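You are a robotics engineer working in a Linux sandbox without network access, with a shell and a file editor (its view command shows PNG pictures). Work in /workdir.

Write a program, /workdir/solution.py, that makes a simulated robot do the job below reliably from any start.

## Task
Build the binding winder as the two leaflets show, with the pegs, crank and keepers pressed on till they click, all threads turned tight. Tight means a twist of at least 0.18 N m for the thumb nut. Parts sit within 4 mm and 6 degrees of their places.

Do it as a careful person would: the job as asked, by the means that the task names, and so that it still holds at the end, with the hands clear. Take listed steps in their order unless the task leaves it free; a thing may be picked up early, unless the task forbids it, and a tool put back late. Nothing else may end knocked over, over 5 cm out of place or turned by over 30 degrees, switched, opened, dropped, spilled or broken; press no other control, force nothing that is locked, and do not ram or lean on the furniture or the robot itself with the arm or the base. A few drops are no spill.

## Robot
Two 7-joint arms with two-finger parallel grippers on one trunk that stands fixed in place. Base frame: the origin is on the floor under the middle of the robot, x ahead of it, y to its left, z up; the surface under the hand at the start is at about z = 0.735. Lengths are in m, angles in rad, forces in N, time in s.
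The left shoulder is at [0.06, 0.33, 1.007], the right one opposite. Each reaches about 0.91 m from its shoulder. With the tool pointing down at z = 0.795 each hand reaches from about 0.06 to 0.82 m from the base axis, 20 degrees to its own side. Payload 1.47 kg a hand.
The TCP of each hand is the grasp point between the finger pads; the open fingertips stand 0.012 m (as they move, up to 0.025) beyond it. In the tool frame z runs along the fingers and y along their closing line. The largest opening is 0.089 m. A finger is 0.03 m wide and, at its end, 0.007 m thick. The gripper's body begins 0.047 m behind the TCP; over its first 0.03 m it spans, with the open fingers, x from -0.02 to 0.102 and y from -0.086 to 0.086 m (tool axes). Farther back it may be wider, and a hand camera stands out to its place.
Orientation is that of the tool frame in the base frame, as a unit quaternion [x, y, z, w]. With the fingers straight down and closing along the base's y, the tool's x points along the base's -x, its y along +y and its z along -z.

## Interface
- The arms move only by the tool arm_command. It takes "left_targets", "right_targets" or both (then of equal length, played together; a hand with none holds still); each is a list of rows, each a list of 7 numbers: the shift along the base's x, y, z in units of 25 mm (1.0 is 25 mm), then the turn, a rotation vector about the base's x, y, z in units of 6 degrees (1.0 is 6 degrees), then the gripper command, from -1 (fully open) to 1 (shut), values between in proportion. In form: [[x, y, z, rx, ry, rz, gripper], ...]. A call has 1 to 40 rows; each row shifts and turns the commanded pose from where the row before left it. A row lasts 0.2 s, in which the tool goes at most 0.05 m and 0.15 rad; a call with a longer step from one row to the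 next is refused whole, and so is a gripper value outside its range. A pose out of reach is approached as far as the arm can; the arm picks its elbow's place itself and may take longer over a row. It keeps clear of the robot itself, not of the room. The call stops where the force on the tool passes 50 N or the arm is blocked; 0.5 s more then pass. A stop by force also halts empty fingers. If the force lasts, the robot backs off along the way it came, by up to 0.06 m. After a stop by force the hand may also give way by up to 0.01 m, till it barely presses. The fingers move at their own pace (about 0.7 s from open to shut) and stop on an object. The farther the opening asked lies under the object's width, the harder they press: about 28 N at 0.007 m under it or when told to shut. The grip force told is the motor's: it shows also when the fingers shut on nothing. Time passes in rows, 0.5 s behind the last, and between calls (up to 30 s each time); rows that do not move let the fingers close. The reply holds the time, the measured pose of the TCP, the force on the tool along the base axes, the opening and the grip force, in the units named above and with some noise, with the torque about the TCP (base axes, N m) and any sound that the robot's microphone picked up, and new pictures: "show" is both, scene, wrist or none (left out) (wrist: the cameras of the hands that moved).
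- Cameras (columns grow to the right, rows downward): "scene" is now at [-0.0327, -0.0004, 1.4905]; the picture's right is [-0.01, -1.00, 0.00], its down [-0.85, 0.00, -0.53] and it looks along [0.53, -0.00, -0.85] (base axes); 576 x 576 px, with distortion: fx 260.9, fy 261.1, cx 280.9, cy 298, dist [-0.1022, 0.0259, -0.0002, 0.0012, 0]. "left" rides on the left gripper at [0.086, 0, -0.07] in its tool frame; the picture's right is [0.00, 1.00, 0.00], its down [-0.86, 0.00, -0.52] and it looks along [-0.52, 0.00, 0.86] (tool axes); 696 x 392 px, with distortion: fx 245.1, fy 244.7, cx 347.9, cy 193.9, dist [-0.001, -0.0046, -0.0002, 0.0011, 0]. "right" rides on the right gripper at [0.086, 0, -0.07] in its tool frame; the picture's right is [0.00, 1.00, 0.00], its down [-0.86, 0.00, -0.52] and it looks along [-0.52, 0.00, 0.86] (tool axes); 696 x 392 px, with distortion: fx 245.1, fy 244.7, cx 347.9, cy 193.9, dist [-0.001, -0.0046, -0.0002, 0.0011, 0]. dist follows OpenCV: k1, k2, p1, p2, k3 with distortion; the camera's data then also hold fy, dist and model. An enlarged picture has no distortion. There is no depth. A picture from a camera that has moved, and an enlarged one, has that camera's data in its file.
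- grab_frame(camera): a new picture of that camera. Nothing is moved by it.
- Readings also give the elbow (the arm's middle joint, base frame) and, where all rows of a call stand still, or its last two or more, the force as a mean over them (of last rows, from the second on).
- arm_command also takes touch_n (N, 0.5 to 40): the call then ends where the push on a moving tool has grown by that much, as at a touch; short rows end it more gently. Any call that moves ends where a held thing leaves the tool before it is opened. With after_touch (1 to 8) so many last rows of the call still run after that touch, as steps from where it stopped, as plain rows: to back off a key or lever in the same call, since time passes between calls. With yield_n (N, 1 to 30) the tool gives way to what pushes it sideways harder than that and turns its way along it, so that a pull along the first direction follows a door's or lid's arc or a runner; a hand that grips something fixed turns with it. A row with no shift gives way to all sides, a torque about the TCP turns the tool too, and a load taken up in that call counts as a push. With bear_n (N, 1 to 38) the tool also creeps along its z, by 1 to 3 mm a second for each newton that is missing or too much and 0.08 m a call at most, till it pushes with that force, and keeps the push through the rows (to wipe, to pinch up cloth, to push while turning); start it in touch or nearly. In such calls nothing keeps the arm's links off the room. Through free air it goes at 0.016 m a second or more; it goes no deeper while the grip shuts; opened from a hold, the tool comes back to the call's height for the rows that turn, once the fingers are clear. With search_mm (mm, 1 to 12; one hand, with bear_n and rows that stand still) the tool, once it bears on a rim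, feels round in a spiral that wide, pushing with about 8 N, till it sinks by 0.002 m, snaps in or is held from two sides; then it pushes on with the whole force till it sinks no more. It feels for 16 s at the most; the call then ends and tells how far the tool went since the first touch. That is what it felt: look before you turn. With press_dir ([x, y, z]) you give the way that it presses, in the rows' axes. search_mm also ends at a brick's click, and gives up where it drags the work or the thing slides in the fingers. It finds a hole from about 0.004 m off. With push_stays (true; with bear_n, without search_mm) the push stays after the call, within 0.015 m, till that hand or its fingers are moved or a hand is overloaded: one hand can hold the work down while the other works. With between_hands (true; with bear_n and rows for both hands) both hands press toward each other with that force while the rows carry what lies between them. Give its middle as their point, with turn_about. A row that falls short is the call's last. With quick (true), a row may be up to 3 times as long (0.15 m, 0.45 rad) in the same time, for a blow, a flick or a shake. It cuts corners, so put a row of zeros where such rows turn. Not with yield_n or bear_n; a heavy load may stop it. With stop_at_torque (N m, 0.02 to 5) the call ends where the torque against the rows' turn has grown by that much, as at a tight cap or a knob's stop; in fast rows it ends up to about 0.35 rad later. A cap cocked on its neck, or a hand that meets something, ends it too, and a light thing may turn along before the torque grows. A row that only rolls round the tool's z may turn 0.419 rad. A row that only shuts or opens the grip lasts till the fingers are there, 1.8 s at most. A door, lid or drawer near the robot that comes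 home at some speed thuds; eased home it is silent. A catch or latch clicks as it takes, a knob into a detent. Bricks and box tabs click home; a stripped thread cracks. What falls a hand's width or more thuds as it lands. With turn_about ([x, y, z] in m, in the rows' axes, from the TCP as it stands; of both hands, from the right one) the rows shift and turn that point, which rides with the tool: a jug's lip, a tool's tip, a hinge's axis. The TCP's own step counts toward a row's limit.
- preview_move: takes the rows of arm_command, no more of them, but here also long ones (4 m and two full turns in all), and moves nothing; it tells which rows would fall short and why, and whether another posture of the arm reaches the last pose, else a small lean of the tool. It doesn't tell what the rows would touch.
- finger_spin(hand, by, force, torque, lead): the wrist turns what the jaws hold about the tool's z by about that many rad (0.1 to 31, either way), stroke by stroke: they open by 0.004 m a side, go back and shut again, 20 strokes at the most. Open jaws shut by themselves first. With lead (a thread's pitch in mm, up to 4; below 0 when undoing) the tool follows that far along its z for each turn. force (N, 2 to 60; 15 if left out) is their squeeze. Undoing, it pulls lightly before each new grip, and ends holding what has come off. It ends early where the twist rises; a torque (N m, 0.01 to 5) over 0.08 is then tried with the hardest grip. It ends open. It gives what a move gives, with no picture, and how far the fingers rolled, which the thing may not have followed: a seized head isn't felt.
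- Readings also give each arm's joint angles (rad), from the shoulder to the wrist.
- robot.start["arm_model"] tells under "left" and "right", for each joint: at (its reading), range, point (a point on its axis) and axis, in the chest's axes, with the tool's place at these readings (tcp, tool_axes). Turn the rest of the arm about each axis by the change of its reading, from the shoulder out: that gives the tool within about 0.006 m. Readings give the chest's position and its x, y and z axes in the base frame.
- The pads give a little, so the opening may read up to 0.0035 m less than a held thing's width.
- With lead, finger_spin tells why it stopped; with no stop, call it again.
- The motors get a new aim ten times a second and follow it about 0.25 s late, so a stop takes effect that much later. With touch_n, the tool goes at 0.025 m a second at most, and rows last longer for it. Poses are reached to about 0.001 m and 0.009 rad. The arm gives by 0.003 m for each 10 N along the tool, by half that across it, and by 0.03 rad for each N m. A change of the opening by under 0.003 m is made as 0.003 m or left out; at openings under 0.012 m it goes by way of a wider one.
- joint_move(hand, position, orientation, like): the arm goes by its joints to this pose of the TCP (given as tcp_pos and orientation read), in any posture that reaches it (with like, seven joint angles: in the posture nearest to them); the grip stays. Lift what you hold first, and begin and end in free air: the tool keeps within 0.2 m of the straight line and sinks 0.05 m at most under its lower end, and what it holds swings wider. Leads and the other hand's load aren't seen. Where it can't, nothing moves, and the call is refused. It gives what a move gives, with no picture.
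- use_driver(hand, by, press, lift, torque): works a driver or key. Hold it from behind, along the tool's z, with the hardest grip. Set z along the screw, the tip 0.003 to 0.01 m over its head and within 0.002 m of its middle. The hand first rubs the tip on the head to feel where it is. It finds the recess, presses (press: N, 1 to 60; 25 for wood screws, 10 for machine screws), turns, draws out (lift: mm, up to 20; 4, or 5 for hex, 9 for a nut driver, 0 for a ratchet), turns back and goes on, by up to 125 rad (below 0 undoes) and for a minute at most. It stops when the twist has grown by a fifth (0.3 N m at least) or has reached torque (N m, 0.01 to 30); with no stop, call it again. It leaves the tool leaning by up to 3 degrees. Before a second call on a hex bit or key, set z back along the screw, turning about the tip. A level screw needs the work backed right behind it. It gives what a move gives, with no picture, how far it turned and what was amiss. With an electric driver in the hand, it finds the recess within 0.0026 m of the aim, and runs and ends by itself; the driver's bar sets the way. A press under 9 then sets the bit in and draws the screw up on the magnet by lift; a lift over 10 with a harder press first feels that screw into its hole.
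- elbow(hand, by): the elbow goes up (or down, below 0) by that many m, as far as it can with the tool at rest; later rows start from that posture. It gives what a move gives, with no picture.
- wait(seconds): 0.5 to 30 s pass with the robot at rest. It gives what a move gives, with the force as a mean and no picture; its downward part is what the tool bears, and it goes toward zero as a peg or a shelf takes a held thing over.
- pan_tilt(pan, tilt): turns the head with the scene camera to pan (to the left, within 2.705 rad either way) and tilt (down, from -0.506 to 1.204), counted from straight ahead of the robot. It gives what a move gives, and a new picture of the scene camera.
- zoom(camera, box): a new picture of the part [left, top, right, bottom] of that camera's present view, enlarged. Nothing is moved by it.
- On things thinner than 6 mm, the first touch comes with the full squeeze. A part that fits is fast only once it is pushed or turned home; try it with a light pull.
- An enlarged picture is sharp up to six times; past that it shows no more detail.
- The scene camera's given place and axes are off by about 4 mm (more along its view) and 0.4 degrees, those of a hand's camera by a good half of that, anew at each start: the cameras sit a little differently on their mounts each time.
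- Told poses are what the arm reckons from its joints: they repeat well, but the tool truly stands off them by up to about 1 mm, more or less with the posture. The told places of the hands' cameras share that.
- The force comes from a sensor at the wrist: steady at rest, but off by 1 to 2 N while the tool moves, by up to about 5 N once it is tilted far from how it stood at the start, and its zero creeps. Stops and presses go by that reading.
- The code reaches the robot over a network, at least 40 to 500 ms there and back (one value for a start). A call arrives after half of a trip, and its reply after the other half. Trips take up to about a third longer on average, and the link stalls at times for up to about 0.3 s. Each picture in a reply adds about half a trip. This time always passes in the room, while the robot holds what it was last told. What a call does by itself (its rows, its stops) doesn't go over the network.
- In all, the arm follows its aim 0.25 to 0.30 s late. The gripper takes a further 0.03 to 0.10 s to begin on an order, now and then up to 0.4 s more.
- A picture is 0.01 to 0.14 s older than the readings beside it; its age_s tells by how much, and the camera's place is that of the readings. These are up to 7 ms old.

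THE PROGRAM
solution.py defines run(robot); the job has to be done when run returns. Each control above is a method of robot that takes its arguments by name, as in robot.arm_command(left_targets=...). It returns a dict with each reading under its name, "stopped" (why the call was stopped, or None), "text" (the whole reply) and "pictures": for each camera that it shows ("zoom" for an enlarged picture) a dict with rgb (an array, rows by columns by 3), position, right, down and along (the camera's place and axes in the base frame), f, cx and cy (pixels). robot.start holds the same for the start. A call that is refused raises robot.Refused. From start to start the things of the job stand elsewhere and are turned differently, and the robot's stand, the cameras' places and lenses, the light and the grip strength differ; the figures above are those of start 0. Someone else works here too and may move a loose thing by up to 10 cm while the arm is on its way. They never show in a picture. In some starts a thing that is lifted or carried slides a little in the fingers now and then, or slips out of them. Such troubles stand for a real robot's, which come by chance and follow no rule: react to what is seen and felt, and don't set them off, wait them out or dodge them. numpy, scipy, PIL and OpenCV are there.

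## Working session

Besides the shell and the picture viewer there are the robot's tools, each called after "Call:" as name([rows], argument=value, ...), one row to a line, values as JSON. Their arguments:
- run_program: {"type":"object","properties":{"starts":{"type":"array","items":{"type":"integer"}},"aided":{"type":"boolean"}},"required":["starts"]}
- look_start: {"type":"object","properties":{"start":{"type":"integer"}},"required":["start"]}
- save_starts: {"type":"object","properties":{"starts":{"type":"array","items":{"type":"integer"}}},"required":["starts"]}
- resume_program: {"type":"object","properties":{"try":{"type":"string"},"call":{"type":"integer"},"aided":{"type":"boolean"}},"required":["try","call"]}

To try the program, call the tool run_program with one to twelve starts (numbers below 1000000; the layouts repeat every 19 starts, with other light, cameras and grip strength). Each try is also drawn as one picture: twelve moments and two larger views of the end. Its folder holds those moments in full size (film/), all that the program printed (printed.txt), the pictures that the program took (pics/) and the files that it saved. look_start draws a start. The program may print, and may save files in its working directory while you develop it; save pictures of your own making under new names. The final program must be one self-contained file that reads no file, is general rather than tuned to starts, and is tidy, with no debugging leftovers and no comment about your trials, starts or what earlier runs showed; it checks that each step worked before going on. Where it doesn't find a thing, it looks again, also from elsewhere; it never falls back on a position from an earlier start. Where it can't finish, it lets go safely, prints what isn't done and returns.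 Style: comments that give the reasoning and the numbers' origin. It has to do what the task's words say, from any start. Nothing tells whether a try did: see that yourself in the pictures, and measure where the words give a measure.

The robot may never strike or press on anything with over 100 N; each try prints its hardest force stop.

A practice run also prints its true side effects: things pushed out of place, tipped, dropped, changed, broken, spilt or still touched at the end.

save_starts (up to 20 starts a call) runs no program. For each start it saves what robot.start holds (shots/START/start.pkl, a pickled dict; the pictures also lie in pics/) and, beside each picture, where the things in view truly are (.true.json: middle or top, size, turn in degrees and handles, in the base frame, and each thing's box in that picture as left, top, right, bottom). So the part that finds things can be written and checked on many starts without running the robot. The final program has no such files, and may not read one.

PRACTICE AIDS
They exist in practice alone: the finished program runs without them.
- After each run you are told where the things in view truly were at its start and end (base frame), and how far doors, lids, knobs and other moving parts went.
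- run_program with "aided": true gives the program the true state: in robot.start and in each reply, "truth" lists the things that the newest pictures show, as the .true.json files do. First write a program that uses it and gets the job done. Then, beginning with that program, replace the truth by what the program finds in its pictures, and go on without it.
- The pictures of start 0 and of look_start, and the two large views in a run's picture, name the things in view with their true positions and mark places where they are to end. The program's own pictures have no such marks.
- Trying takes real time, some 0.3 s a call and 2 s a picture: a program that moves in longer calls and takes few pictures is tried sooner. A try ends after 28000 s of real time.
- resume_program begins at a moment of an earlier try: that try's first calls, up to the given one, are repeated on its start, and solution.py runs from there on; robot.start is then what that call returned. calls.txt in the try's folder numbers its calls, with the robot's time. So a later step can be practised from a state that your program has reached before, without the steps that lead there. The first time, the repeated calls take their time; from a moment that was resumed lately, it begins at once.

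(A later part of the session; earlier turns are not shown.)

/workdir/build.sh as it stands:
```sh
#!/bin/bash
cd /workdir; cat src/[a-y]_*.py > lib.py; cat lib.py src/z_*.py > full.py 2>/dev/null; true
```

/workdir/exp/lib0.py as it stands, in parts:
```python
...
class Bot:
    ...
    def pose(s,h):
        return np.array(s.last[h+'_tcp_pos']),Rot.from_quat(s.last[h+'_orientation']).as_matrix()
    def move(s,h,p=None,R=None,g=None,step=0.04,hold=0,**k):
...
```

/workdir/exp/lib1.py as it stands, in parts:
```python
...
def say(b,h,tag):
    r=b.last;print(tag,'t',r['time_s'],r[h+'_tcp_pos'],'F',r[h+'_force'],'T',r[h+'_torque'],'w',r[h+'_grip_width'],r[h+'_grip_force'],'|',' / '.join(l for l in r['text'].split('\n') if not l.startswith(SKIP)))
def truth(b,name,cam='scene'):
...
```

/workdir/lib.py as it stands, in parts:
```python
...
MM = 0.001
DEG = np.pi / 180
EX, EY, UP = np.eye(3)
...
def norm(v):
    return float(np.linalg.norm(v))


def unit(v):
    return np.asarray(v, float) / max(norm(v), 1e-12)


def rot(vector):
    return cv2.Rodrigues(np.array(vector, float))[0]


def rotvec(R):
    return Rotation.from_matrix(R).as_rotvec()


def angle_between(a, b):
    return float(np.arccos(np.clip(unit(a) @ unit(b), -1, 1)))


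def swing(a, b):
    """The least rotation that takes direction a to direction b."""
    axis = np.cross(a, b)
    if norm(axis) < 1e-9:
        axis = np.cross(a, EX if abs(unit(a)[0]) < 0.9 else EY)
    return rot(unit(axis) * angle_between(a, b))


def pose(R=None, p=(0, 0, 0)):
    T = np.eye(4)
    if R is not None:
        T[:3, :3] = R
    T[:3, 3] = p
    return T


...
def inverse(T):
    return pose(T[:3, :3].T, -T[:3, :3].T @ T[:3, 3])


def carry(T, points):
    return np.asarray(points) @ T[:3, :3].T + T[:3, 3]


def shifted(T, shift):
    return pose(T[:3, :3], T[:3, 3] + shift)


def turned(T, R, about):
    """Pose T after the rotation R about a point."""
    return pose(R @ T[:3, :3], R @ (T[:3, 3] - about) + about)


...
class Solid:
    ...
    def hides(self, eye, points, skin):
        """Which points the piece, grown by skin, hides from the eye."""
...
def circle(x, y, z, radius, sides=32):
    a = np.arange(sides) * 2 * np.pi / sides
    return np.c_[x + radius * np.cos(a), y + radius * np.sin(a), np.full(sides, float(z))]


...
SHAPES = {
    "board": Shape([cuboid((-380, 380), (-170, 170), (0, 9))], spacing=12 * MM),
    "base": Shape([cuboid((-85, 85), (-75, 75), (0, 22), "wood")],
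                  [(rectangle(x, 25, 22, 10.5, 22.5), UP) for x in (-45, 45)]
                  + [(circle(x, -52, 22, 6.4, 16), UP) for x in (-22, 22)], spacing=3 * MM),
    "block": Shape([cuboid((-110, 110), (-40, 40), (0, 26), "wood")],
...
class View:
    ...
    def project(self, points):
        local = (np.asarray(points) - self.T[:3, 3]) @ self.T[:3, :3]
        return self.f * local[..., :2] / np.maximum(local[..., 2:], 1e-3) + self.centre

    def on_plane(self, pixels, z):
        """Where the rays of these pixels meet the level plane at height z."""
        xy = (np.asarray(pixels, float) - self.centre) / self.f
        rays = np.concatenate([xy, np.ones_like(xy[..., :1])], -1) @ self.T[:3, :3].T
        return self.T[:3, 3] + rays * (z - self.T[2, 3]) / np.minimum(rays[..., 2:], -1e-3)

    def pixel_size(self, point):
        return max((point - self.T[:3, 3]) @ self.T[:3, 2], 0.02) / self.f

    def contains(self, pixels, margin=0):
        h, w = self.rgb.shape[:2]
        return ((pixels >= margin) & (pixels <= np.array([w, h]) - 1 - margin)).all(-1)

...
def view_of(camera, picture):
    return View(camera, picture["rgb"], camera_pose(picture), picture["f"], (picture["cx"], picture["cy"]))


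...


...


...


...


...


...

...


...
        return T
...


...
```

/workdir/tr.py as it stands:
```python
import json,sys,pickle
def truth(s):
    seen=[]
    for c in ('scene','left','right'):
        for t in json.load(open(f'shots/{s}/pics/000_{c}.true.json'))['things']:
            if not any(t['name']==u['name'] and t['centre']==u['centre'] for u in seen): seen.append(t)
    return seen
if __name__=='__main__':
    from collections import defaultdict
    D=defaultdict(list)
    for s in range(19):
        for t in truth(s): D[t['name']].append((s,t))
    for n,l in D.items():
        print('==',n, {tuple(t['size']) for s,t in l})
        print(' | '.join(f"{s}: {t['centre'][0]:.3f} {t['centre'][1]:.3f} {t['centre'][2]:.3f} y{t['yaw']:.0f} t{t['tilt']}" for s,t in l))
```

Call:
run_program(starts=[21,23,24,27,28,29,30,31,33,34,35,37], aided=true)

```text
start 21: the program crashed; ended at 34 s after 25 calls; force stops 0; side effects: none; picture: runs/012_start21/film.png
truly, at the start (base frame, m): winder base middle [0.346, 0.092, 0.755], turned -3.0 degrees; forked upright middle [0.552, 0.175, 0.79], turned -68.0 degrees; forked upright middle [0.383, -0.019, 0.79], turned -117.0 degrees; reel axle middle [0.596, -0.071, 0.811], turned -165.0 degrees; binding roll middle [0.286, -0.039, 0.76], turned 124.0 degrees; reel disc middle [0.371, -0.317, 0.75], turned -126.0 degrees; fork keeper middle [0.358, 0.427, 0.754], turned -4.0 degrees; guide peg middle [0.509, -0.369, 0.742], turned 122.0 degrees; fork keeper middle [0.529, 0.08, 0.754], turned 162.0 degrees; guide peg middle [0.355, -0.134, 0.751], turned 161.0 degrees; thumb nut middle [0.508, 0.241, 0.75], turned -58.0 degrees; red crank middle [0.601, 0.249, 0.748], turned -111.0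 degrees; spindle rest block middle [0.505, -0.19, 0.757], turned -90.0 degrees; winder project board middle [0.43, 0.05, 0.739], turned -90.0 degrees; leaflet middle [0.795, 0.131, 0.868], turned -83.0 degrees
truly, at the end (base frame, m): winder base middle [0.346, 0.092, 0.755], turned -3.0 degrees; forked upright middle [0.552, 0.175, 0.79], turned -68.0 degrees; forked upright middle [0.383, -0.019, 0.79], turned -117.0 degrees; reel axle middle [0.596, -0.071, 0.811], turned -165.0 degrees; binding roll middle [0.286, -0.039, 0.76], turned 124.0 degrees; reel disc middle [0.371, -0.317, 0.75], turned -126.0 degrees; fork keeper middle [0.358, 0.427, 0.754], turned -4.0 degrees; guide peg middle [0.509, -0.369, 0.742], turned 122.0 degrees; fork keeper middle [0.529, 0.08, 0.754], turned 162.0 degrees; guide peg middle [0.355, -0.134, 0.751], turned 161.0 degrees; thumb nut middle [0.508, 0.241, 0.75], turned -58.0 degrees; red crank middle [0.601, 0.249, 0.748], turned -111.0 degrees
Traceback (most recent call last):
  File "solution.py", line 127, in run
    c=np.array([t for t in T if t['name']==name][0]['centre']);p=np.array([min(c[0],0.56),c[1],0.96])
               ~~~~~~~~~~~~~~~~~~~~~~~~~~~~~~~~~^^^
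IndexError: list index out of range

start 23: the program crashed; ended at 44 s after 25 calls; force stops 0; side effects: none; picture: runs/012_start23/film.png
truly, at the start (base frame, m): winder base middle [0.4, 0.044, 0.755], turned 90.0 degrees; forked upright middle [0.626, 0.43, 0.79], turned 15.0 degrees; forked upright middle [0.338, 0.482, 0.79], turned 70.0 degrees; reel axle middle [0.551, -0.252, 0.802], turned 16.0 degrees; binding roll middle [0.536, 0.297, 0.76], turned 160.0 degrees; reel disc middle [0.4, -0.152, 0.75], turned 142.0 degrees; fork keeper middle [0.629, 0.151, 0.754], turned -165.0 degrees; guide peg middle [0.603, 0.1, 0.751], turned -95.0 degrees; fork keeper middle [0.408, 0.587, 0.745], turned 90.0 degrees; guide peg middle [0.711, 0.02, 0.742], turned 7.0 degrees; thumb nut middle [0.392, 0.289, 0.75], turned 83.0 degrees; red crank middle [0.524, 0.447, 0.753], turned -22.0 degrees; winder project board middle [0.48, 0.15, 0.739], turned -90.0 degrees; spindle rest block middle [0.555, -0.09, 0.757], turned -90.0 degrees
truly, at the end (base frame, m): winder base middle [0.4, 0.044, 0.755], turned 90.0 degrees; forked upright middle [0.626, 0.43, 0.79], turned 15.0 degrees; forked upright middle [0.338, 0.482, 0.79], turned 70.0 degrees; reel axle middle [0.551, -0.252, 0.802], turned 16.0 degrees; binding roll middle [0.536, 0.297, 0.76], turned 160.0 degrees; reel disc middle [0.4, -0.152, 0.75], turned 142.0 degrees; fork keeper middle [0.629, 0.151, 0.754], turned -165.0 degrees; guide peg middle [0.603, 0.1, 0.751], turned -95.0 degrees; fork keeper middle [0.408, 0.587, 0.745], turned 90.0 degrees; guide peg middle [0.711, 0.02, 0.742], turned 7.0 degrees; thumb nut middle [0.392, 0.289, 0.75], turned 83.0 degrees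; red crank middle [0.524, 0.447, 0.753], turned -22.0 degrees
Traceback (most recent call last):
  File "solution.py", line 127, in run
    c=np.array([t for t in T if t['name']==name][0]['centre']);p=np.array([min(c[0],0.56),c[1],0.96])
               ~~~~~~~~~~~~~~~~~~~~~~~~~~~~~~~~~^^^
IndexError: list index out of range

start 24: the program crashed; ended at 34 s after 25 calls; force stops 0; side effects: none; picture: runs/012_start24/film.png
truly, at the start (base frame, m): winder base middle [0.579, 0.081, 0.755], turned 91.0 degrees; forked upright middle [0.382, 0.384, 0.79], turned -90.0 degrees; forked upright middle [0.329, 0.18, 0.79], turned 174.0 degrees; reel axle middle [0.605, -0.123, 0.811], turned -13.0 degrees; binding roll middle [0.43, 0.072, 0.76], turned 26.0 degrees; reel disc middle [0.422, -0.212, 0.75], turned 99.0 degrees; fork keeper middle [0.496, 0.293, 0.754], turned 1.0 degrees; guide peg middle [0.356, -0.064, 0.751], turned -135.0 degrees; fork keeper middle [0.381, 0.321, 0.754], turned 21.0 degrees; guide peg middle [0.443, -0.098, 0.751], turned 66.0 degrees; thumb nut middle [0.431, 0.231, 0.75], turned -16.0 degrees; red crank middle [0.602, 0.353, 0.753], turned -99.0 degrees; spindle rest block middle [0.55, -0.132, 0.757], turned -90.0 degrees; winder project board middle [0.476, 0.108, 0.739], turned -90.0 degrees
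truly, at the end (base frame, m): winder base middle [0.579, 0.081, 0.755], turned 91.0 degrees; forked upright middle [0.382, 0.384, 0.79], turned -90.0 degrees; forked upright middle [0.329, 0.18, 0.79], turned 174.0 degrees; reel axle middle [0.605, -0.123, 0.811], turned -13.0 degrees; binding roll middle [0.43, 0.072, 0.76], turned 26.0 degrees; reel disc middle [0.422, -0.212, 0.75], turned 99.0 degrees; fork keeper middle [0.496, 0.293, 0.754], turned 1.0 degrees; guide peg middle [0.356, -0.064, 0.751], turned -135.0 degrees; fork keeper middle [0.381, 0.321, 0.754], turned 21.0 degrees; guide peg middle [0.443, -0.098, 0.751], turned 66.0 degrees; thumb nut middle [0.431, 0.231, 0.75], turned -16.0 degrees; red crank middle [0.602, 0.353, 0.753], turned -99.0 degrees
Traceback (most recent call last):
  File "solution.py", line 127, in run
    c=np.array([t for t in T if t['name']==name][0]['centre']);p=np.array([min(c[0],0.56),c[1],0.96])
               ~~~~~~~~~~~~~~~~~~~~~~~~~~~~~~~~~^^^
IndexError: list index out of range

start 27: the program crashed; ended at 35 s after 25 calls; force stops 0; side effects: none; picture: runs/012_start27/film.png
truly, at the start (base frame, m): winder base middle [0.487, 0.208, 0.755], turned -117.0 degrees; forked upright middle [0.541, 0.402, 0.79], turned -31.0 degrees; forked upright middle [0.694, 0.187, 0.79], turned -32.0 degrees; reel axle middle [0.677, -0.216, 0.811], turned 91.0 degrees; binding roll middle [0.501, -0.029, 0.76], turned 110.0 degrees; reel disc middle [0.455, -0.193, 0.75], turned 5.0 degrees; fork keeper middle [0.409, 0.062, 0.754], turned 28.0 degrees; guide peg middle [0.378, -0.123, 0.751], turned -37.0 degrees; fork keeper middle [0.691, 0.382, 0.754], turned -99.0 degrees; guide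 peg middle [0.725, 0.014, 0.742], turned -145.0 degrees; thumb nut middle [0.687, 0.555, 0.741], turned -53.0 degrees; red crank middle [0.536, 0.534, 0.75], turned 44.0 degrees; winder project board middle [0.53, 0.15, 0.739], turned -90.0 degrees; spindle rest block middle [0.605, -0.09, 0.757], turned -90.0 degrees
truly, at the end (base frame, m): winder base middle [0.487, 0.208, 0.755], turned -117.0 degrees; forked upright middle [0.541, 0.402, 0.79], turned -31.0 degrees; forked upright middle [0.694, 0.187, 0.79], turned -32.0 degrees; reel axle middle [0.677, -0.216, 0.811], turned 91.0 degrees; binding roll middle [0.501, -0.029, 0.76], turned 110.0 degrees; reel disc middle [0.455, -0.193, 0.75], turned 5.0 degrees; fork keeper middle [0.409, 0.062, 0.754], turned 28.0 degrees; guide peg middle [0.378, -0.123, 0.751], turned -37.0 degrees; fork keeper middle [0.691, 0.382, 0.754], turned -99.0 degrees; guide peg middle [0.725, 0.014, 0.742], turned -145.0 degrees; thumb nut middle [0.687, 0.555, 0.741], turned -53.0 degrees; red crank middle [0.536, 0.534, 0.75], turned 44.0 degrees
Traceback (most recent call last):
  File "solution.py", line 127, in run
    c=np.array([t for t in T if t['name']==name][0]['centre']);p=np.array([min(c[0],0.56),c[1],0.96])
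               ~~~~~~~~~~~~~~~~~~~~~~~~~~~~~~~~~^^^
IndexError: list index out of range

start 28: the program crashed; ended at 35 s after 25 calls; force stops 0; side effects: none; picture: runs/012_start28/film.png
truly, at the start (base frame, m): winder base middle [0.504, 0.214, 0.755], turned -60.0 degrees; forked upright middle [0.342, 0.268, 0.79], turned 128.0 degrees; forked upright middle [0.24, 0.413, 0.79], turned 46.0 degrees; reel axle middle [0.395, -0.094, 0.811], turned 57.0 degrees; binding roll middle [0.248, 0.094, 0.76], turned 19.0 degrees; reel disc middle [0.256, -0.163, 0.75], turned 179.0 degrees; fork keeper middle [0.497, 0.043, 0.754], turned -100.0 degrees; guide peg middle [0.329, 0.066, 0.751], turned 110.0 degrees; fork keeper middle [0.316, 0.336, 0.754], turned 140.0 degrees; guide peg middle [0.295, -0.061, 0.751], turned -9.0 degrees; thumb nut middle [0.434, 0.42, 0.75], turned -127.0 degrees; red crank middle [0.51, 0.53, 0.752], turned -6.0 degrees; spindle rest block middle [0.455, -0.094, 0.757], turned -90.0 degrees; winder project board middle [0.378, 0.145, 0.739], turned -90.0 degrees; reel leaflet middle [0.729, -0.281, 0.855], turned -89.0 degrees; leaflet middle [0.738, 0.165, 0.868], turned -86.0 degrees
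truly, at the end (base frame, m): winder base middle [0.504, 0.214, 0.755], turned -60.0 degrees; forked upright middle [0.342, 0.268, 0.79], turned 128.0 degrees; forked upright middle [0.24, 0.413, 0.79], turned 46.0 degrees; reel axle middle [0.395, -0.094, 0.811], turned 57.0 degrees; binding roll middle [0.248, 0.094, 0.76], turned 19.0 degrees; reel disc middle [0.256, -0.163, 0.75], turned 179.0 degrees; fork keeper middle [0.497, 0.043, 0.754], turned -100.0 degrees; guide peg middle [0.329, 0.066, 0.751], turned 110.0 degrees; fork keeper middle [0.316, 0.336, 0.754], turned 140.0 degrees; guide peg middle [0.295, -0.061, 0.751], turned -9.0 degrees; thumb nut middle [0.434, 0.42, 0.75], turned -127.0 degrees; red crank middle [0.51, 0.53, 0.752], turned -6.0 degrees
Traceback (most recent call last):
  File "solution.py", line 127, in run
    c=np.array([t for t in T if t['name']==name][0]['centre']);p=np.array([min(c[0],0.56),c[1],0.96])
               ~~~~~~~~~~~~~~~~~~~~~~~~~~~~~~~~~^^^
IndexError: list index out of range

start 29: the program crashed; ended at 21 s after 13 calls; force stops 0; side effects: none; picture: runs/012_start29/film.png
truly, at the start (base frame, m): winder base middle [0.297, 0.122, 0.755], turned 112.0 degrees; forked upright middle [0.351, 0.538, 0.781], turned 30.0 degrees; forked upright middle [0.501, 0.478, 0.79], turned -87.0 degrees; reel axle middle [0.544, -0.263, 0.811], turned -65.0 degrees; binding roll middle [0.525, 0.136, 0.76], turned -148.0 degrees; reel disc middle [0.314, -0.128, 0.75], turned -91.0 degrees; fork keeper middle [0.377, 0.419, 0.754], turned -154.0 degrees; guide peg middle [0.341, -0.254, 0.751], turned 122.0 degrees; fork keeper middle [0.543, 0.295, 0.754], turned -93.0 degrees; guide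 peg middle [0.223, -0.096, 0.751], turned 172.0 degrees; thumb nut middle [0.228, 0.444, 0.75], turned 20.0 degrees; red crank middle [0.563, 0.247, 0.749], turned 169.0 degrees; spindle rest block middle [0.455, -0.14, 0.757], turned -90.0 degrees; winder project board middle [0.38, 0.1, 0.739], turned -90.0 degrees; leaflet middle [0.725, 0.193, 0.868], turned -92.0 degrees; reel leaflet middle [0.806, -0.257, 0.855], turned -93.0 degrees
truly, at the end (base frame, m): winder base middle [0.297, 0.122, 0.755], turned 112.0 degrees; forked upright middle [0.351, 0.538, 0.781], turned 30.0 degrees; forked upright middle [0.501, 0.478, 0.79], turned -87.0 degrees; reel axle middle [0.544, -0.263, 0.811], turned -65.0 degrees; binding roll middle [0.525, 0.136, 0.76], turned -148.0 degrees; reel disc middle [0.314, -0.128, 0.75], turned -91.0 degrees; fork keeper middle [0.377, 0.419, 0.754], turned -154.0 degrees; guide peg middle [0.341, -0.254, 0.751], turned 122.0 degrees; fork keeper middle [0.543, 0.295, 0.754], turned -93.0 degrees; guide peg middle [0.223, -0.096, 0.751], turned 172.0 degrees; thumb nut middle [0.228, 0.444, 0.75], turned 20.0 degrees; red crank middle [0.563, 0.247, 0.749], turned 169.0 degrees; winder project board middle [0.38, 0.1, 0.739], turned -90.0 degrees; spindle rest block middle [0.455, -0.14, 0.757], turned -90.0 degrees; leaflet middle [0.725, 0.193, 0.868], turned -92.0 degrees
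Traceback (most recent call last):
  File "solution.py", line 134, in run
    still(b,h)
    ~~~~~^^^^^
  File "solution.py", line 99, in still
    def still(b,h,n=2,**k): return b.call('arm_command',**{h+'_targets':[[0,0,0,0,0,0,float(b.grip[h])]]*n},**k)
                                   ~~~~~~^^^^^^^^^^^^^^^^^^^^^^^^^^^^^^^^^^^^^^^^^^^^^^^^^^^^^^^^^^^^^^^^^^^^^^^
  File "solution.py", line 20, in call
    r=getattr(s.r,name)(**k)
Refused: -1.0045045045045042 is not a number from -1 to 1

start 30: the program crashed; ended at 38 s after 25 calls; force stops 0; side effects: none; picture: runs/012_start30/film.png
truly, at the start (base frame, m): winder base middle [0.638, 0.263, 0.755], turned 132.0 degrees; forked upright middle [0.651, 0.531, 0.79], turned 160.0 degrees; forked upright middle [0.597, 0.467, 0.79], turned 57.0 degrees; reel axle middle [0.685, -0.026, 0.811], turned 79.0 degrees; binding roll middle [0.387, -0.025, 0.76], turned -176.0 degrees; reel disc middle [0.493, -0.151, 0.75], turned -179.0 degrees; fork keeper middle [0.383, 0.293, 0.754], turned -144.0 degrees; guide peg middle [0.386, 0.208, 0.751], turned -161.0 degrees; fork keeper middle [0.424, 0.369, 0.754], turned -113.0 degrees; guide peg middle [0.678, -0.144, 0.751], turned -113.0 degrees; thumb nut middle [0.493, 0.527, 0.75], turned 37.0 degrees; red crank middle [0.496, 0.407, 0.753], turned 92.0 degrees; winder project board middle [0.54, 0.192, 0.739], turned -89.0 degrees; spindle rest block middle [0.617, -0.047, 0.757], turned -89.0 degrees
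truly, at the end (base frame, m): winder base middle [0.638, 0.263, 0.755], turned 132.0 degrees; forked upright middle [0.651, 0.531, 0.79], turned 160.0 degrees; forked upright middle [0.597, 0.467, 0.79], turned 57.0 degrees; reel axle middle [0.685, -0.026, 0.811], turned 79.0 degrees; binding roll middle [0.387, -0.025, 0.76], turned -176.0 degrees; reel disc middle [0.493, -0.151, 0.75], turned -179.0 degrees; fork keeper middle [0.383, 0.293, 0.754], turned -144.0 degrees; guide peg middle [0.386, 0.208, 0.751], turned -161.0 degrees; fork keeper middle [0.424, 0.369, 0.754], turned -113.0 degrees; guide peg middle [0.678, -0.144, 0.751], turned -113.0 degrees; thumb nut middle [0.493, 0.527, 0.75], turned 37.0 degrees; red crank middle [0.496, 0.407, 0.753], turned 92.0 degrees
Traceback (most recent call last):
  File "solution.py", line 127, in run
    c=np.array([t for t in T if t['name']==name][0]['centre']);p=np.array([min(c[0],0.56),c[1],0.96])
               ~~~~~~~~~~~~~~~~~~~~~~~~~~~~~~~~~^^^
IndexError: list index out of range

start 31: the program crashed; ended at 37 s after 25 calls; force stops 0; side effects: none; picture: runs/012_start31/film.png
truly, at the start (base frame, m): winder base middle [0.404, 0.061, 0.755], turned -109.0 degrees; forked upright middle [0.56, 0.311, 0.79], turned 52.0 degrees; forked upright middle [0.449, 0.308, 0.79], turned -39.0 degrees; reel axle middle [0.581, -0.179, 0.811], turned -156.0 degrees; binding roll middle [0.372, -0.157, 0.76], turned -75.0 degrees; reel disc middle [0.369, -0.303, 0.75], turned 165.0 degrees; fork keeper middle [0.614, 0.379, 0.746], turned 122.0 degrees; guide peg middle [0.421, -0.092, 0.751], turned -48.0 degrees; fork keeper middle [0.293, 0.396, 0.754], turned 28.0 degrees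; guide peg middle [0.553, -0.028, 0.751], turned 58.0 degrees; thumb nut middle [0.398, 0.476, 0.741], turned 62.0 degrees; red crank middle [0.602, 0.249, 0.753], turned 102.0 degrees; spindle rest block middle [0.505, -0.19, 0.757], turned -90.0 degrees; winder project board middle [0.43, 0.05, 0.739], turned -90.0 degrees
truly, at the end (base frame, m): winder base middle [0.404, 0.061, 0.755], turned -109.0 degrees; forked upright middle [0.56, 0.311, 0.79], turned 52.0 degrees; forked upright middle [0.449, 0.308, 0.79], turned -39.0 degrees; reel axle middle [0.581, -0.179, 0.811], turned -156.0 degrees; binding roll middle [0.372, -0.157, 0.76], turned -75.0 degrees; reel disc middle [0.369, -0.303, 0.75], turned 165.0 degrees; fork keeper middle [0.614, 0.379, 0.746], turned 122.0 degrees; guide peg middle [0.421, -0.092, 0.751], turned -48.0 degrees; fork keeper middle [0.293, 0.396, 0.754], turned 28.0 degrees; guide peg middle [0.553, -0.028, 0.751], turned 58.0 degrees; thumb nut middle [0.398, 0.476, 0.741], turned 62.0 degrees; red crank middle [0.602, 0.249, 0.753], turned 102.0 degrees
Traceback (most recent call last):
  File "solution.py", line 127, in run
    c=np.array([t for t in T if t['name']==name][0]['centre']);p=np.array([min(c[0],0.56),c[1],0.96])
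               ~~~~~~~~~~~~~~~~~~~~~~~~~~~~~~~~~^^^
IndexError: list index out of range

start 33: the program crashed; ended at 18 s after 13 calls; force stops 0; side effects: none; picture: runs/012_start33/film.png
truly, at the start (base frame, m): winder base middle [0.47, 0.15, 0.755], turned -90.0 degrees; forked upright middle [0.702, 0.483, 0.757], turned 88.0 degrees; forked upright middle [0.699, 0.301, 0.745], turned -39.0 degrees; reel axle middle [0.632, 0.034, 0.811], turned 72.0 degrees; binding roll middle [0.35, 0.01, 0.76], turned -83.0 degrees; reel disc middle [0.349, -0.146, 0.75], turned 93.0 degrees; fork keeper middle [0.345, 0.246, 0.754], turned 66.0 degrees; guide peg middle [0.635, 0.18, 0.751], turned -4.0 degrees; fork keeper middle [0.446, 0.416, 0.754], turned 77.0 degrees; guide peg middle [0.453, -0.077, 0.751], turned 77.0 degrees; thumb nut middle [0.515, 0.383, 0.75], turned -137.0 degrees; red crank middle [0.658, 0.419, 0.75], turned 29.0 degrees; spindle rest block middle [0.555, -0.09, 0.757], turned -90.0 degrees; winder project board middle [0.48, 0.15, 0.739], turned -90.0 degrees; leaflet middle [0.832, 0.22, 0.868], turned -99.0 degrees; reel leaflet middle [0.779, -0.229, 0.855], turned -90.0 degrees
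truly, at the end (base frame, m): winder base middle [0.47, 0.15, 0.755], turned -90.0 degrees; forked upright middle [0.702, 0.483, 0.757], turned 88.0 degrees; forked upright middle [0.699, 0.301, 0.745], turned -39.0 degrees; reel axle middle [0.632, 0.034, 0.811], turned 72.0 degrees; binding roll middle [0.35, 0.01, 0.76], turned -83.0 degrees; reel disc middle [0.349, -0.146, 0.75], turned 93.0 degrees; fork keeper middle [0.345, 0.246, 0.754], turned 66.0 degrees; guide peg middle [0.635, 0.18, 0.751], turned -4.0 degrees; fork keeper middle [0.446, 0.416, 0.754], turned 77.0 degrees; guide peg middle [0.453, -0.077, 0.751], turned 77.0 degrees; thumb nut middle [0.515, 0.383, 0.75], turned -137.0 degrees; red crank middle [0.658, 0.419, 0.75], turned 29.0 degrees; winder project board middle [0.48, 0.15, 0.739], turned -90.0 degrees; spindle rest block middle [0.555, -0.09, 0.757], turned -90.0 degrees; leaflet middle [0.832, 0.22, 0.868], turned -99.0 degrees
Traceback (most recent call last):
  File "solution.py", line 134, in run
    still(b,h)
    ~~~~~^^^^^
  File "solution.py", line 99, in still
    def still(b,h,n=2,**k): return b.call('arm_command',**{h+'_targets':[[0,0,0,0,0,0,float(b.grip[h])]]*n},**k)
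                                   ~~~~~~^^^^^^^^^^^^^^^^^^^^^^^^^^^^^^^^^^^^^^^^^^^^^^^^^^^^^^^^^^^^^^^^^^^^^^^
  File "solution.py", line 20, in call
    r=getattr(s.r,name)(**k)
Refused: -1.0022522522522523 is not a number from -1 to 1

start 34: the program crashed; ended at 30 s after 25 calls; force stops 0; side effects: none; picture: runs/012_start34/film.png
truly, at the start (base frame, m): winder base middle [0.423, 0.105, 0.755], turned -90.0 degrees; forked upright middle [0.446, 0.271, 0.79], turned 49.0 degrees; forked upright middle [0.314, 0.325, 0.79], turned 56.0 degrees; reel axle middle [0.432, -0.264, 0.811], turned -77.0 degrees; binding roll middle [0.596, 0.056, 0.76], turned -17.0 degrees; reel disc middle [0.292, -0.198, 0.75], turned 11.0 degrees; fork keeper middle [0.377, -0.061, 0.754], turned 23.0 degrees; guide peg middle [0.354, 0.253, 0.751], turned -53.0 degrees; fork keeper middle [0.32, 0.188, 0.754], turned 171.0 degrees; guide peg middle [0.508, -0.324, 0.742], turned -107.0 degrees; thumb nut middle [0.606, 0.295, 0.749], turned -39.0 degrees; red crank middle [0.609, 0.24, 0.749], turned 172.0 degrees; winder project board middle [0.433, 0.105, 0.739], turned -90.0 degrees; reel leaflet middle [0.783, -0.295, 0.855], turned -88.0 degrees; leaflet middle [0.796, 0.123, 0.868], turned -87.0 degrees; spindle rest block middle [0.508, -0.135, 0.757], turned -90.0 degrees
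truly, at the end (base frame, m): winder base middle [0.423, 0.105, 0.755], turned -90.0 degrees; forked upright middle [0.446, 0.271, 0.79], turned 49.0 degrees; forked upright middle [0.314, 0.325, 0.79], turned 56.0 degrees; reel axle middle [0.432, -0.264, 0.811], turned -77.0 degrees; binding roll middle [0.596, 0.056, 0.76], turned -17.0 degrees; reel disc middle [0.292, -0.198, 0.75], turned 11.0 degrees; fork keeper middle [0.377, -0.061, 0.754], turned 23.0 degrees; guide peg middle [0.354, 0.253, 0.751], turned -53.0 degrees; fork keeper middle [0.32, 0.188, 0.754], turned 171.0 degrees; guide peg middle [0.508, -0.324, 0.742], turned -107.0 degrees; thumb nut middle [0.606, 0.295, 0.749], turned -39.0 degrees; red crank middle [0.609, 0.24, 0.749], turned 172.0 degrees
Traceback (most recent call last):
  File "solution.py", line 127, in run
    c=np.array([t for t in T if t['name']==name][0]['centre']);p=np.array([min(c[0],0.56),c[1],0.96])
               ~~~~~~~~~~~~~~~~~~~~~~~~~~~~~~~~~^^^
IndexError: list index out of range

start 35: the program crashed; ended at 37 s after 25 calls; force stops 0; side effects: none; picture: runs/012_start35/film.png
truly, at the start (base frame, m): winder base middle [0.577, -0.006, 0.755], turned -89.0 degrees; forked upright middle [0.644, 0.415, 0.781], turned 87.0 degrees; forked upright middle [0.622, 0.141, 0.79], turned 104.0 degrees; reel axle middle [0.758, -0.309, 0.811], turned -28.0 degrees; binding roll middle [0.544, -0.144, 0.76], turned 102.0 degrees; reel disc middle [0.471, -0.329, 0.75], turned -152.0 degrees; fork keeper middle [0.69, -0.033, 0.754], turned -134.0 degrees; guide peg middle [0.507, -0.237, 0.751], turned 161.0 degrees; fork keeper middle [0.436, 0.176, 0.754], turned -80.0 degrees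; guide peg middle [0.613, -0.347, 0.751], turned -91.0 degrees; thumb nut middle [0.754, 0.288, 0.749], turned -57.0 degrees; red crank middle [0.719, 0.152, 0.753], turned -171.0 degrees; winder project board middle [0.587, -0.006, 0.739], turned -89.0 degrees; spindle rest block middle [0.668, -0.244, 0.757], turned -89.0 degrees
truly, at the end (base frame, m): winder base middle [0.577, -0.006, 0.755], turned -89.0 degrees; forked upright middle [0.644, 0.415, 0.781], turned 87.0 degrees; forked upright middle [0.622, 0.141, 0.79], turned 104.0 degrees; reel axle middle [0.758, -0.309, 0.811], turned -28.0 degrees; binding roll middle [0.544, -0.144, 0.76], turned 102.0 degrees; reel disc middle [0.471, -0.329, 0.75], turned -152.0 degrees; fork keeper middle [0.69, -0.033, 0.754], turned -134.0 degrees; guide peg middle [0.507, -0.237, 0.751], turned 161.0 degrees; fork keeper middle [0.436, 0.176, 0.754], turned -80.0 degrees; guide peg middle [0.613, -0.347, 0.751], turned -91.0 degrees; thumb nut middle [0.754, 0.288, 0.749], turned -57.0 degrees; red crank middle [0.719, 0.152, 0.753], turned -171.0 degrees
Traceback (most recent call last):
  File "solution.py", line 127, in run
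    c=np.array([t for t in T if t['name']==name][0]['centre']);p=np.array([min(c[0],0.56),c[1],0.96])
               ~~~~~~~~~~~~~~~~~~~~~~~~~~~~~~~~~^^^
IndexError: list index out of range

start 37: the program crashed; ended at 34 s after 25 calls; force stops 0; side effects: none; picture: runs/012_start37/film.png
truly, at the start (base frame, m): winder base middle [0.432, 0.13, 0.755], turned -85.0 degrees; forked upright middle [0.475, 0.501, 0.79], turned -114.0 degrees; forked upright middle [0.654, 0.311, 0.79], turned 118.0 degrees; reel axle middle [0.629, 0.182, 0.811], turned 178.0 degrees; binding roll middle [0.4, -0.032, 0.76], turned -105.0 degrees; reel disc middle [0.433, -0.188, 0.75], turned 91.0 degrees; fork keeper middle [0.406, 0.443, 0.754], turned 87.0 degrees; guide peg middle [0.366, -0.09, 0.751], turned 16.0 degrees; fork keeper middle [0.498, 0.456, 0.754], turned 89.0 degrees; guide peg middle [0.529, -0.195, 0.751], turned 90.0 degrees; thumb nut middle [0.517, 0.264, 0.75], turned 11.0 degrees; red crank middle [0.391, 0.492, 0.753], turned -46.0 degrees; spindle rest block middle [0.582, -0.095, 0.757], turned -89.0 degrees; winder project board middle [0.504, 0.144, 0.739], turned -89.0 degrees
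truly, at the end (base frame, m): winder base middle [0.432, 0.13, 0.755], turned -85.0 degrees; forked upright middle [0.475, 0.501, 0.79], turned -114.0 degrees; forked upright middle [0.654, 0.311, 0.79], turned 118.0 degrees; reel axle middle [0.629, 0.182, 0.811], turned 178.0 degrees; binding roll middle [0.4, -0.032, 0.76], turned -105.0 degrees; reel disc middle [0.433, -0.188, 0.75], turned 91.0 degrees; fork keeper middle [0.406, 0.443, 0.754], turned 87.0 degrees; guide peg middle [0.366, -0.09, 0.751], turned 16.0 degrees; fork keeper middle [0.498, 0.456, 0.754], turned 89.0 degrees; guide peg middle [0.529, -0.195, 0.751], turned 90.0 degrees; thumb nut middle [0.517, 0.264, 0.75], turned 11.0 degrees; red crank middle [0.391, 0.492, 0.753], turned -46.0 degrees
Traceback (most recent call last):
  File "solution.py", line 127, in run
    c=np.array([t for t in T if t['name']==name][0]['centre']);p=np.array([min(c[0],0.56),c[1],0.96])
               ~~~~~~~~~~~~~~~~~~~~~~~~~~~~~~~~~^^^
IndexError: list index out of range
```

```bash
cd /workdir
cat > src/d_edges.py <<'EOF'


# ---------------------------------------------------------------------------------------------
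# Measuring: a model's edges are laid onto the edges in the pictures
# ---------------------------------------------------------------------------------------------

def visible_edges(view, shape, T, others=()):
    """The model's edge points that the view shows: places, pixels, and normals in the picture."""
    eye = view.T[:3, 3]
    local_eye = carry(inverse(T), eye)
    one, two = (((shape.points - local_eye) * side).sum(1) < 0 for side in shape.sides)
    index = np.nonzero((one != two) | (shape.sharp & one))[0]
    places = carry(T, shape.points[index])
    pixels = view.project(places)
    shown = view.contains(pixels, 4)
    for solid in shape.solids:
        shown &= ~solid.hides(local_eye, shape.points[index], -0.1 * MM)
    middle = carry(T, shape.centre)
    for solid, S in [*others, *view.screens]:
        centre = carry(S, solid.centre)
        if norm(np.cross(centre - eye, unit(middle - eye))) < solid.radius + shape.radius:
            back = inverse(S)
            shown &= ~solid.hides(carry(back, eye), carry(back, places), 0.8 * MM)
    run = view.project(places + shape.tangents[index] @ T[:3, :3].T * MM) - pixels
    normals = run[:, ::-1] * (1, -1) / np.maximum(np.linalg.norm(run, axis=1, keepdims=True), 1e-9)
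    return places[shown], pixels[shown], normals[shown]


def contrast_across(view, level, pixels, normals, steps):
    """How fast the colour changes along each normal, at these steps from its pixel."""
    steps = np.r_[steps[0] - 1, steps, steps[-1] + 1]
    line = pixels[:, None] / 2 ** level + normals[:, None] * steps[:, None]
    beside = (normals[:, ::-1] * (1.5, -1.5))[:, None]
    profile = sum(cv2.remap(view.level(level), (line + k * beside).astype(np.float32), None, cv2.INTER_LINEAR,
                            borderMode=cv2.BORDER_REPLICATE) for k in (-1, 0, 1)) / 3
    return np.linalg.norm(profile[:, 2:] - profile[:, :-2], axis=2)


def edgeness(contrast):
    """0 for grain and soft shadows, near 1 for a clear edge (a change of 12 % over two pixels gives 0.5)."""
    return contrast ** 2 / (contrast ** 2 + 0.12 ** 2)


def edge_terms(view, shape, T, reach, others=()):
    """How far each edge point lies from the picture's edge (m), how that changes with the pose, and its weight."""
    places, pixels, normals = visible_edges(view, shape, T, others)
    if len(places) < 8:
        return np.zeros(0), np.zeros((0, 6)), np.zeros(0)
    middle = carry(T, shape.centre)
    span = max(reach / view.pixel_size(middle), 1.2)
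    level = int(np.clip(np.log2(span / 2), 0, 3))
    span /= 2 ** level
    steps = np.arange(-int(2 * span) - 2, int(2 * span) + 3, dtype=float)
    contrast = contrast_across(view, level, pixels, normals, steps)
    before, here, after = contrast[:, :-2], contrast[:, 1:-1], contrast[:, 2:]
    peaks = (here >= before) & (here > after)
    offsets = steps[1:-1] + np.where(peaks, 0.5 * (after - before) / np.maximum(2 * here - before - after, 1e-6), 0)
    merit = peaks * edgeness(here) * np.exp(-0.5 * (offsets / span) ** 2)
    best = np.arange(len(places)), merit.argmax(1)
    local = (places - view.T[:3, 3]) @ view.T[:3, :3]
    across = np.c_[normals, -(normals * local[:, :2]).sum(1) / local[:, 2]] @ view.T[:3, :3].T
    return offsets[best] * 2 ** level * local[:, 2] / view.f, np.c_[across, np.cross(places - middle, across)], merit[best]


def edge_information(view, shape, T, reach, others=()):
    """Normal equations of one view, and the share of the model's edges that found an edge."""
    misses, slopes, weights = edge_terms(view, shape, T, reach, others)
    if not len(misses):
        return np.zeros((6, 6)), np.zeros(6), 0.0
    # Neighbouring points err alike, so a view counts as 40 independent ones at the most.
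    noise = max(0.3 * reach, 0.6 * view.pixel_size(carry(T, shape.centre)), 0.2 * MM)
    weighted = slopes.T * weights * min(1, 40 / len(misses)) / noise ** 2
    return weighted @ slopes, weighted @ misses, float(weights.mean())


def nudged(T, step, about):
    return shifted(turned(T, rot(step[3:]), about), step[:3])


def near_pose(shape, expected, shift, turn, axes=np.eye(3)):
    """What is known beforehand: the pose, to within these shifts and turns along the given axes."""
    frame = np.kron(np.eye(2), axes)
    matrix = frame @ np.diag(1 / np.r_[np.ones(3) * shift, np.ones(3) * turn] ** 2) @ frame.T

    def knowledge(T):
        back = np.r_[carry(expected, shape.centre) - carry(T, shape.centre), rotvec(expected[:3, :3] @ T[:3, :3].T)]
        return matrix, matrix @ back
    return knowledge


def slide_onto_edges(view, shape, T, reach, others=(), normal=UP):
    """Shift the model within a plane to where most of its edges meet edges of the picture."""
    _, pixels, normals = visible_edges(view, shape, T, others)
    if len(pixels) < 8:
        return T
    middle = carry(T, shape.centre)
    span = reach / view.pixel_size(middle)
    level = int(np.clip(np.log2(span / 8), 0, 3))
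    n = int(span / 2 ** level) + 1
    edges = edgeness(contrast_across(view, level, pixels, normals, np.arange(-n - 1, n + 2, dtype=float)))
    shifts = np.array([s for s in itertools.product(range(-n, n + 1), repeat=2) if np.hypot(*s) <= n])
    columns = np.round(shifts @ normals.T).astype(int) + n + 1
    merit = edges[np.arange(len(pixels)), columns].mean(1) * (1 - 0.15 * (shifts ** 2).sum(1) / n ** 2)
    pixel = view.project(middle) + shifts[merit.argmax()] * 2 ** level
    ray = view.T[:3, :3] @ np.r_[(pixel - view.centre) / view.f, 1]
    if abs(unit(ray) @ normal) < 0.4:
        normal = ray
    return shifted(T, view.T[:3, 3] + ray * ((middle - view.T[:3, 3]) @ normal) / (ray @ normal) - middle)


def fit(views, shape, T, knowledge, reach=2.5 * MM, others=()):
    """The pose that suits the views and the knowledge best, and the share of its edges that were found."""
    finest = max(0.35 * MM, min(view.pixel_size(carry(T, shape.centre)) for view in views))
    for stage in [*np.geomspace(max(reach, finest), finest, 9), finest, finest, finest]:
        terms = [edge_information(view, shape, T, stage, others) for view in views]
        matrix, pull = knowledge(T)
        step = np.linalg.solve(matrix + sum(t[0] for t in terms), pull + sum(t[1] for t in terms))
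        T = nudged(T, step, carry(T, shape.centre))
    return T, float(np.mean([t[2] for t in terms]))
EOF
cat > dv.py <<'EOF'
import sys,pickle,time,numpy as np,cv2
from lib import *
from tr import truth
np.set_printoptions(precision=2,suppress=True,linewidth=160)
NAME={'winder base':'base','forked upright':'upright','reel axle':'axle','binding roll':'roll','reel disc':'disc','fork keeper':'keeper','guide peg':'peg','thumb nut':'nut','red crank':'crank','winder project board':'board','spindle rest block':'block','leaflet':'leaflet','reel leaflet':'reel leaflet'}
def shots(run): return pickle.load(open(f'runs/{run}/shots.pkl','rb'))
def overlay(view,items,size=420,pad=1.15,gain=1.0,crop=True):
    """items: (shape,T,others) ; crop round the first"""
    if crop:
        px=view.project(carry(items[0][1],items[0][0].corners));c=(px.min(0)+px.max(0))/2;r=(px.max(0)-px.min(0)).max()/2*pad+4
        k=size/(2*r);o=c-r;wh=(size,size)
    else: k=size/view.rgb.shape[1];o=np.zeros(2);wh=(size,int(view.rgb.shape[0]*k))
    im=cv2.warpAffine(view.rgb,np.c_[np.eye(2)*k,-o*k],wh,flags=cv2.INTER_CUBIC)
    im=(255*(im/255.)**(1/gain)).astype(np.uint8)
    for it in items:
        for p in visible_edges(view,*it)[1]:
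            cv2.circle(im,tuple(int(x) for x in np.round((p-o)*k*16)),14,(0,255,0),-1,cv2.LINE_AA,4)
    return im
def label(im,t): cv2.putText(im,str(t),(3,14),0,0.5,(255,255,0),1,cv2.LINE_AA);return im
def sheet(ims,cols,out='v/a.png'):
    h=max(i.shape[0] for i in ims);w=max(i.shape[1] for i in ims);rows=-(-len(ims)//cols);o=np.zeros((rows*h,cols*w,3),np.uint8)
    for k,i in enumerate(ims): o[k//cols*h:k//cols*h+i.shape[0],k%cols*w:k%cols*w+i.shape[1]]=i
    cv2.imwrite(out,o[...,::-1])
def tool_of(read,h): return pose(Rotation.from_quat(read[h+'_orientation']).as_matrix(),read[h+'_tcp_pos'])
EOF
bash build.sh; cat > t1.py <<'EOF'
from dv import *
S=shots('003_start0');TT=truth(0)
groups={'upright':range(0,4),'nut':range(4,8),'crank':range(8,12),'keeper':range(12,16),'axle':range(16,19),'block':range(19,22),'disc':range(22,25),'roll':range(25,28),'peg':range(28,31),'base':range(31,34)}
ups={'crank':[EY,-EY],'peg':[EX]}
res={}
for name,idx in groups.items():
    V=[view_of(S[i]['cam'],S[i]['pic']) for i in idx];sh=SHAPES[name]
    c=V[0].on_plane(np.array(V[0].rgb.shape[1::-1])/2,0.76)
    t=min([t for t in TT if NAME[t['name']]==name],key=lambda t:norm(t['centre']-c))
    best=None;t0=time.time()
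    for up in ups.get(name,[UP]):
        for yaw in (np.arange(0,360,15) if name in ups else [t['yaw']]):
            R=rot(UP*yaw*DEG)@swing(up,UP);T=pose(R,t['centre']-R@sh.centre)
            if name=='axle': T[2,3]=0.744
            T=slide_onto_edges(V[0],sh,T,6*MM)
            T,q=fit(V,sh,T,near_pose(sh,T,0.01,0.1),4*MM)
            if best is None or q>best[1]: best=T,q
    T,q=best;res[name]=T
    print(name,round(q,2),(carry(T,sh.centre)-t['centre'])*1000,'low',round(carry(T,sh.corners)[:,2].min()*1000,1),'tilt',round(angle_between(T[:3,2],UP)/DEG,1),round(time.time()-t0,2))
pickle.dump(res,open('res0.pkl','wb'))
ims=[]
for name,idx in groups.items():
    for i in list(idx)[:2]:
        v=view_of(S[i]['cam'],S[i]['pic']);sh=SHAPES[name];T,q=fit([v],sh,res[name],near_pose(sh,res[name],0.002,0.02),1.5*MM)
        ims.append(label(overlay(v,[(sh,T)],380,gain=1.4),f'{name} {i} {q:.2f}'))
sheet(ims,5)
EOF
python3 t1.py
```

```text
upright 0.39 [-0.92  2.73 -2.85] low 740.8 tilt 1.3 0.08
nut 0.48 [-1.    2.12 -2.89] low 728.9 tilt 12.6 0.06
crank 0.42 [-0.9   1.95 -2.04] low 739.7 tilt 90.3 4.0
keeper 0.45 [-2.19  1.88 -3.29] low 740.2 tilt 3.8 0.07
axle 0.57 [ 0.7  -1.01 -0.92] low 743.1 tilt 0.2 0.09
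block 0.71 [ 1.22 -1.41 -0.79] low 742.9 tilt 0.1 0.06
disc 0.84 [ 1.56 -0.87 -1.72] low 741.1 tilt 0.9 0.06
roll 0.75 [ 1.69 -0.44 -2.39] low 741.4 tilt 0.4 0.05
peg 0.81 [ 1.86 -0.12 -0.63] low 743.4 tilt 88.2 0.94
base 0.72 [ 1.67 -0.83 -1.02] low 742.4 tilt 0.3 0.06
```

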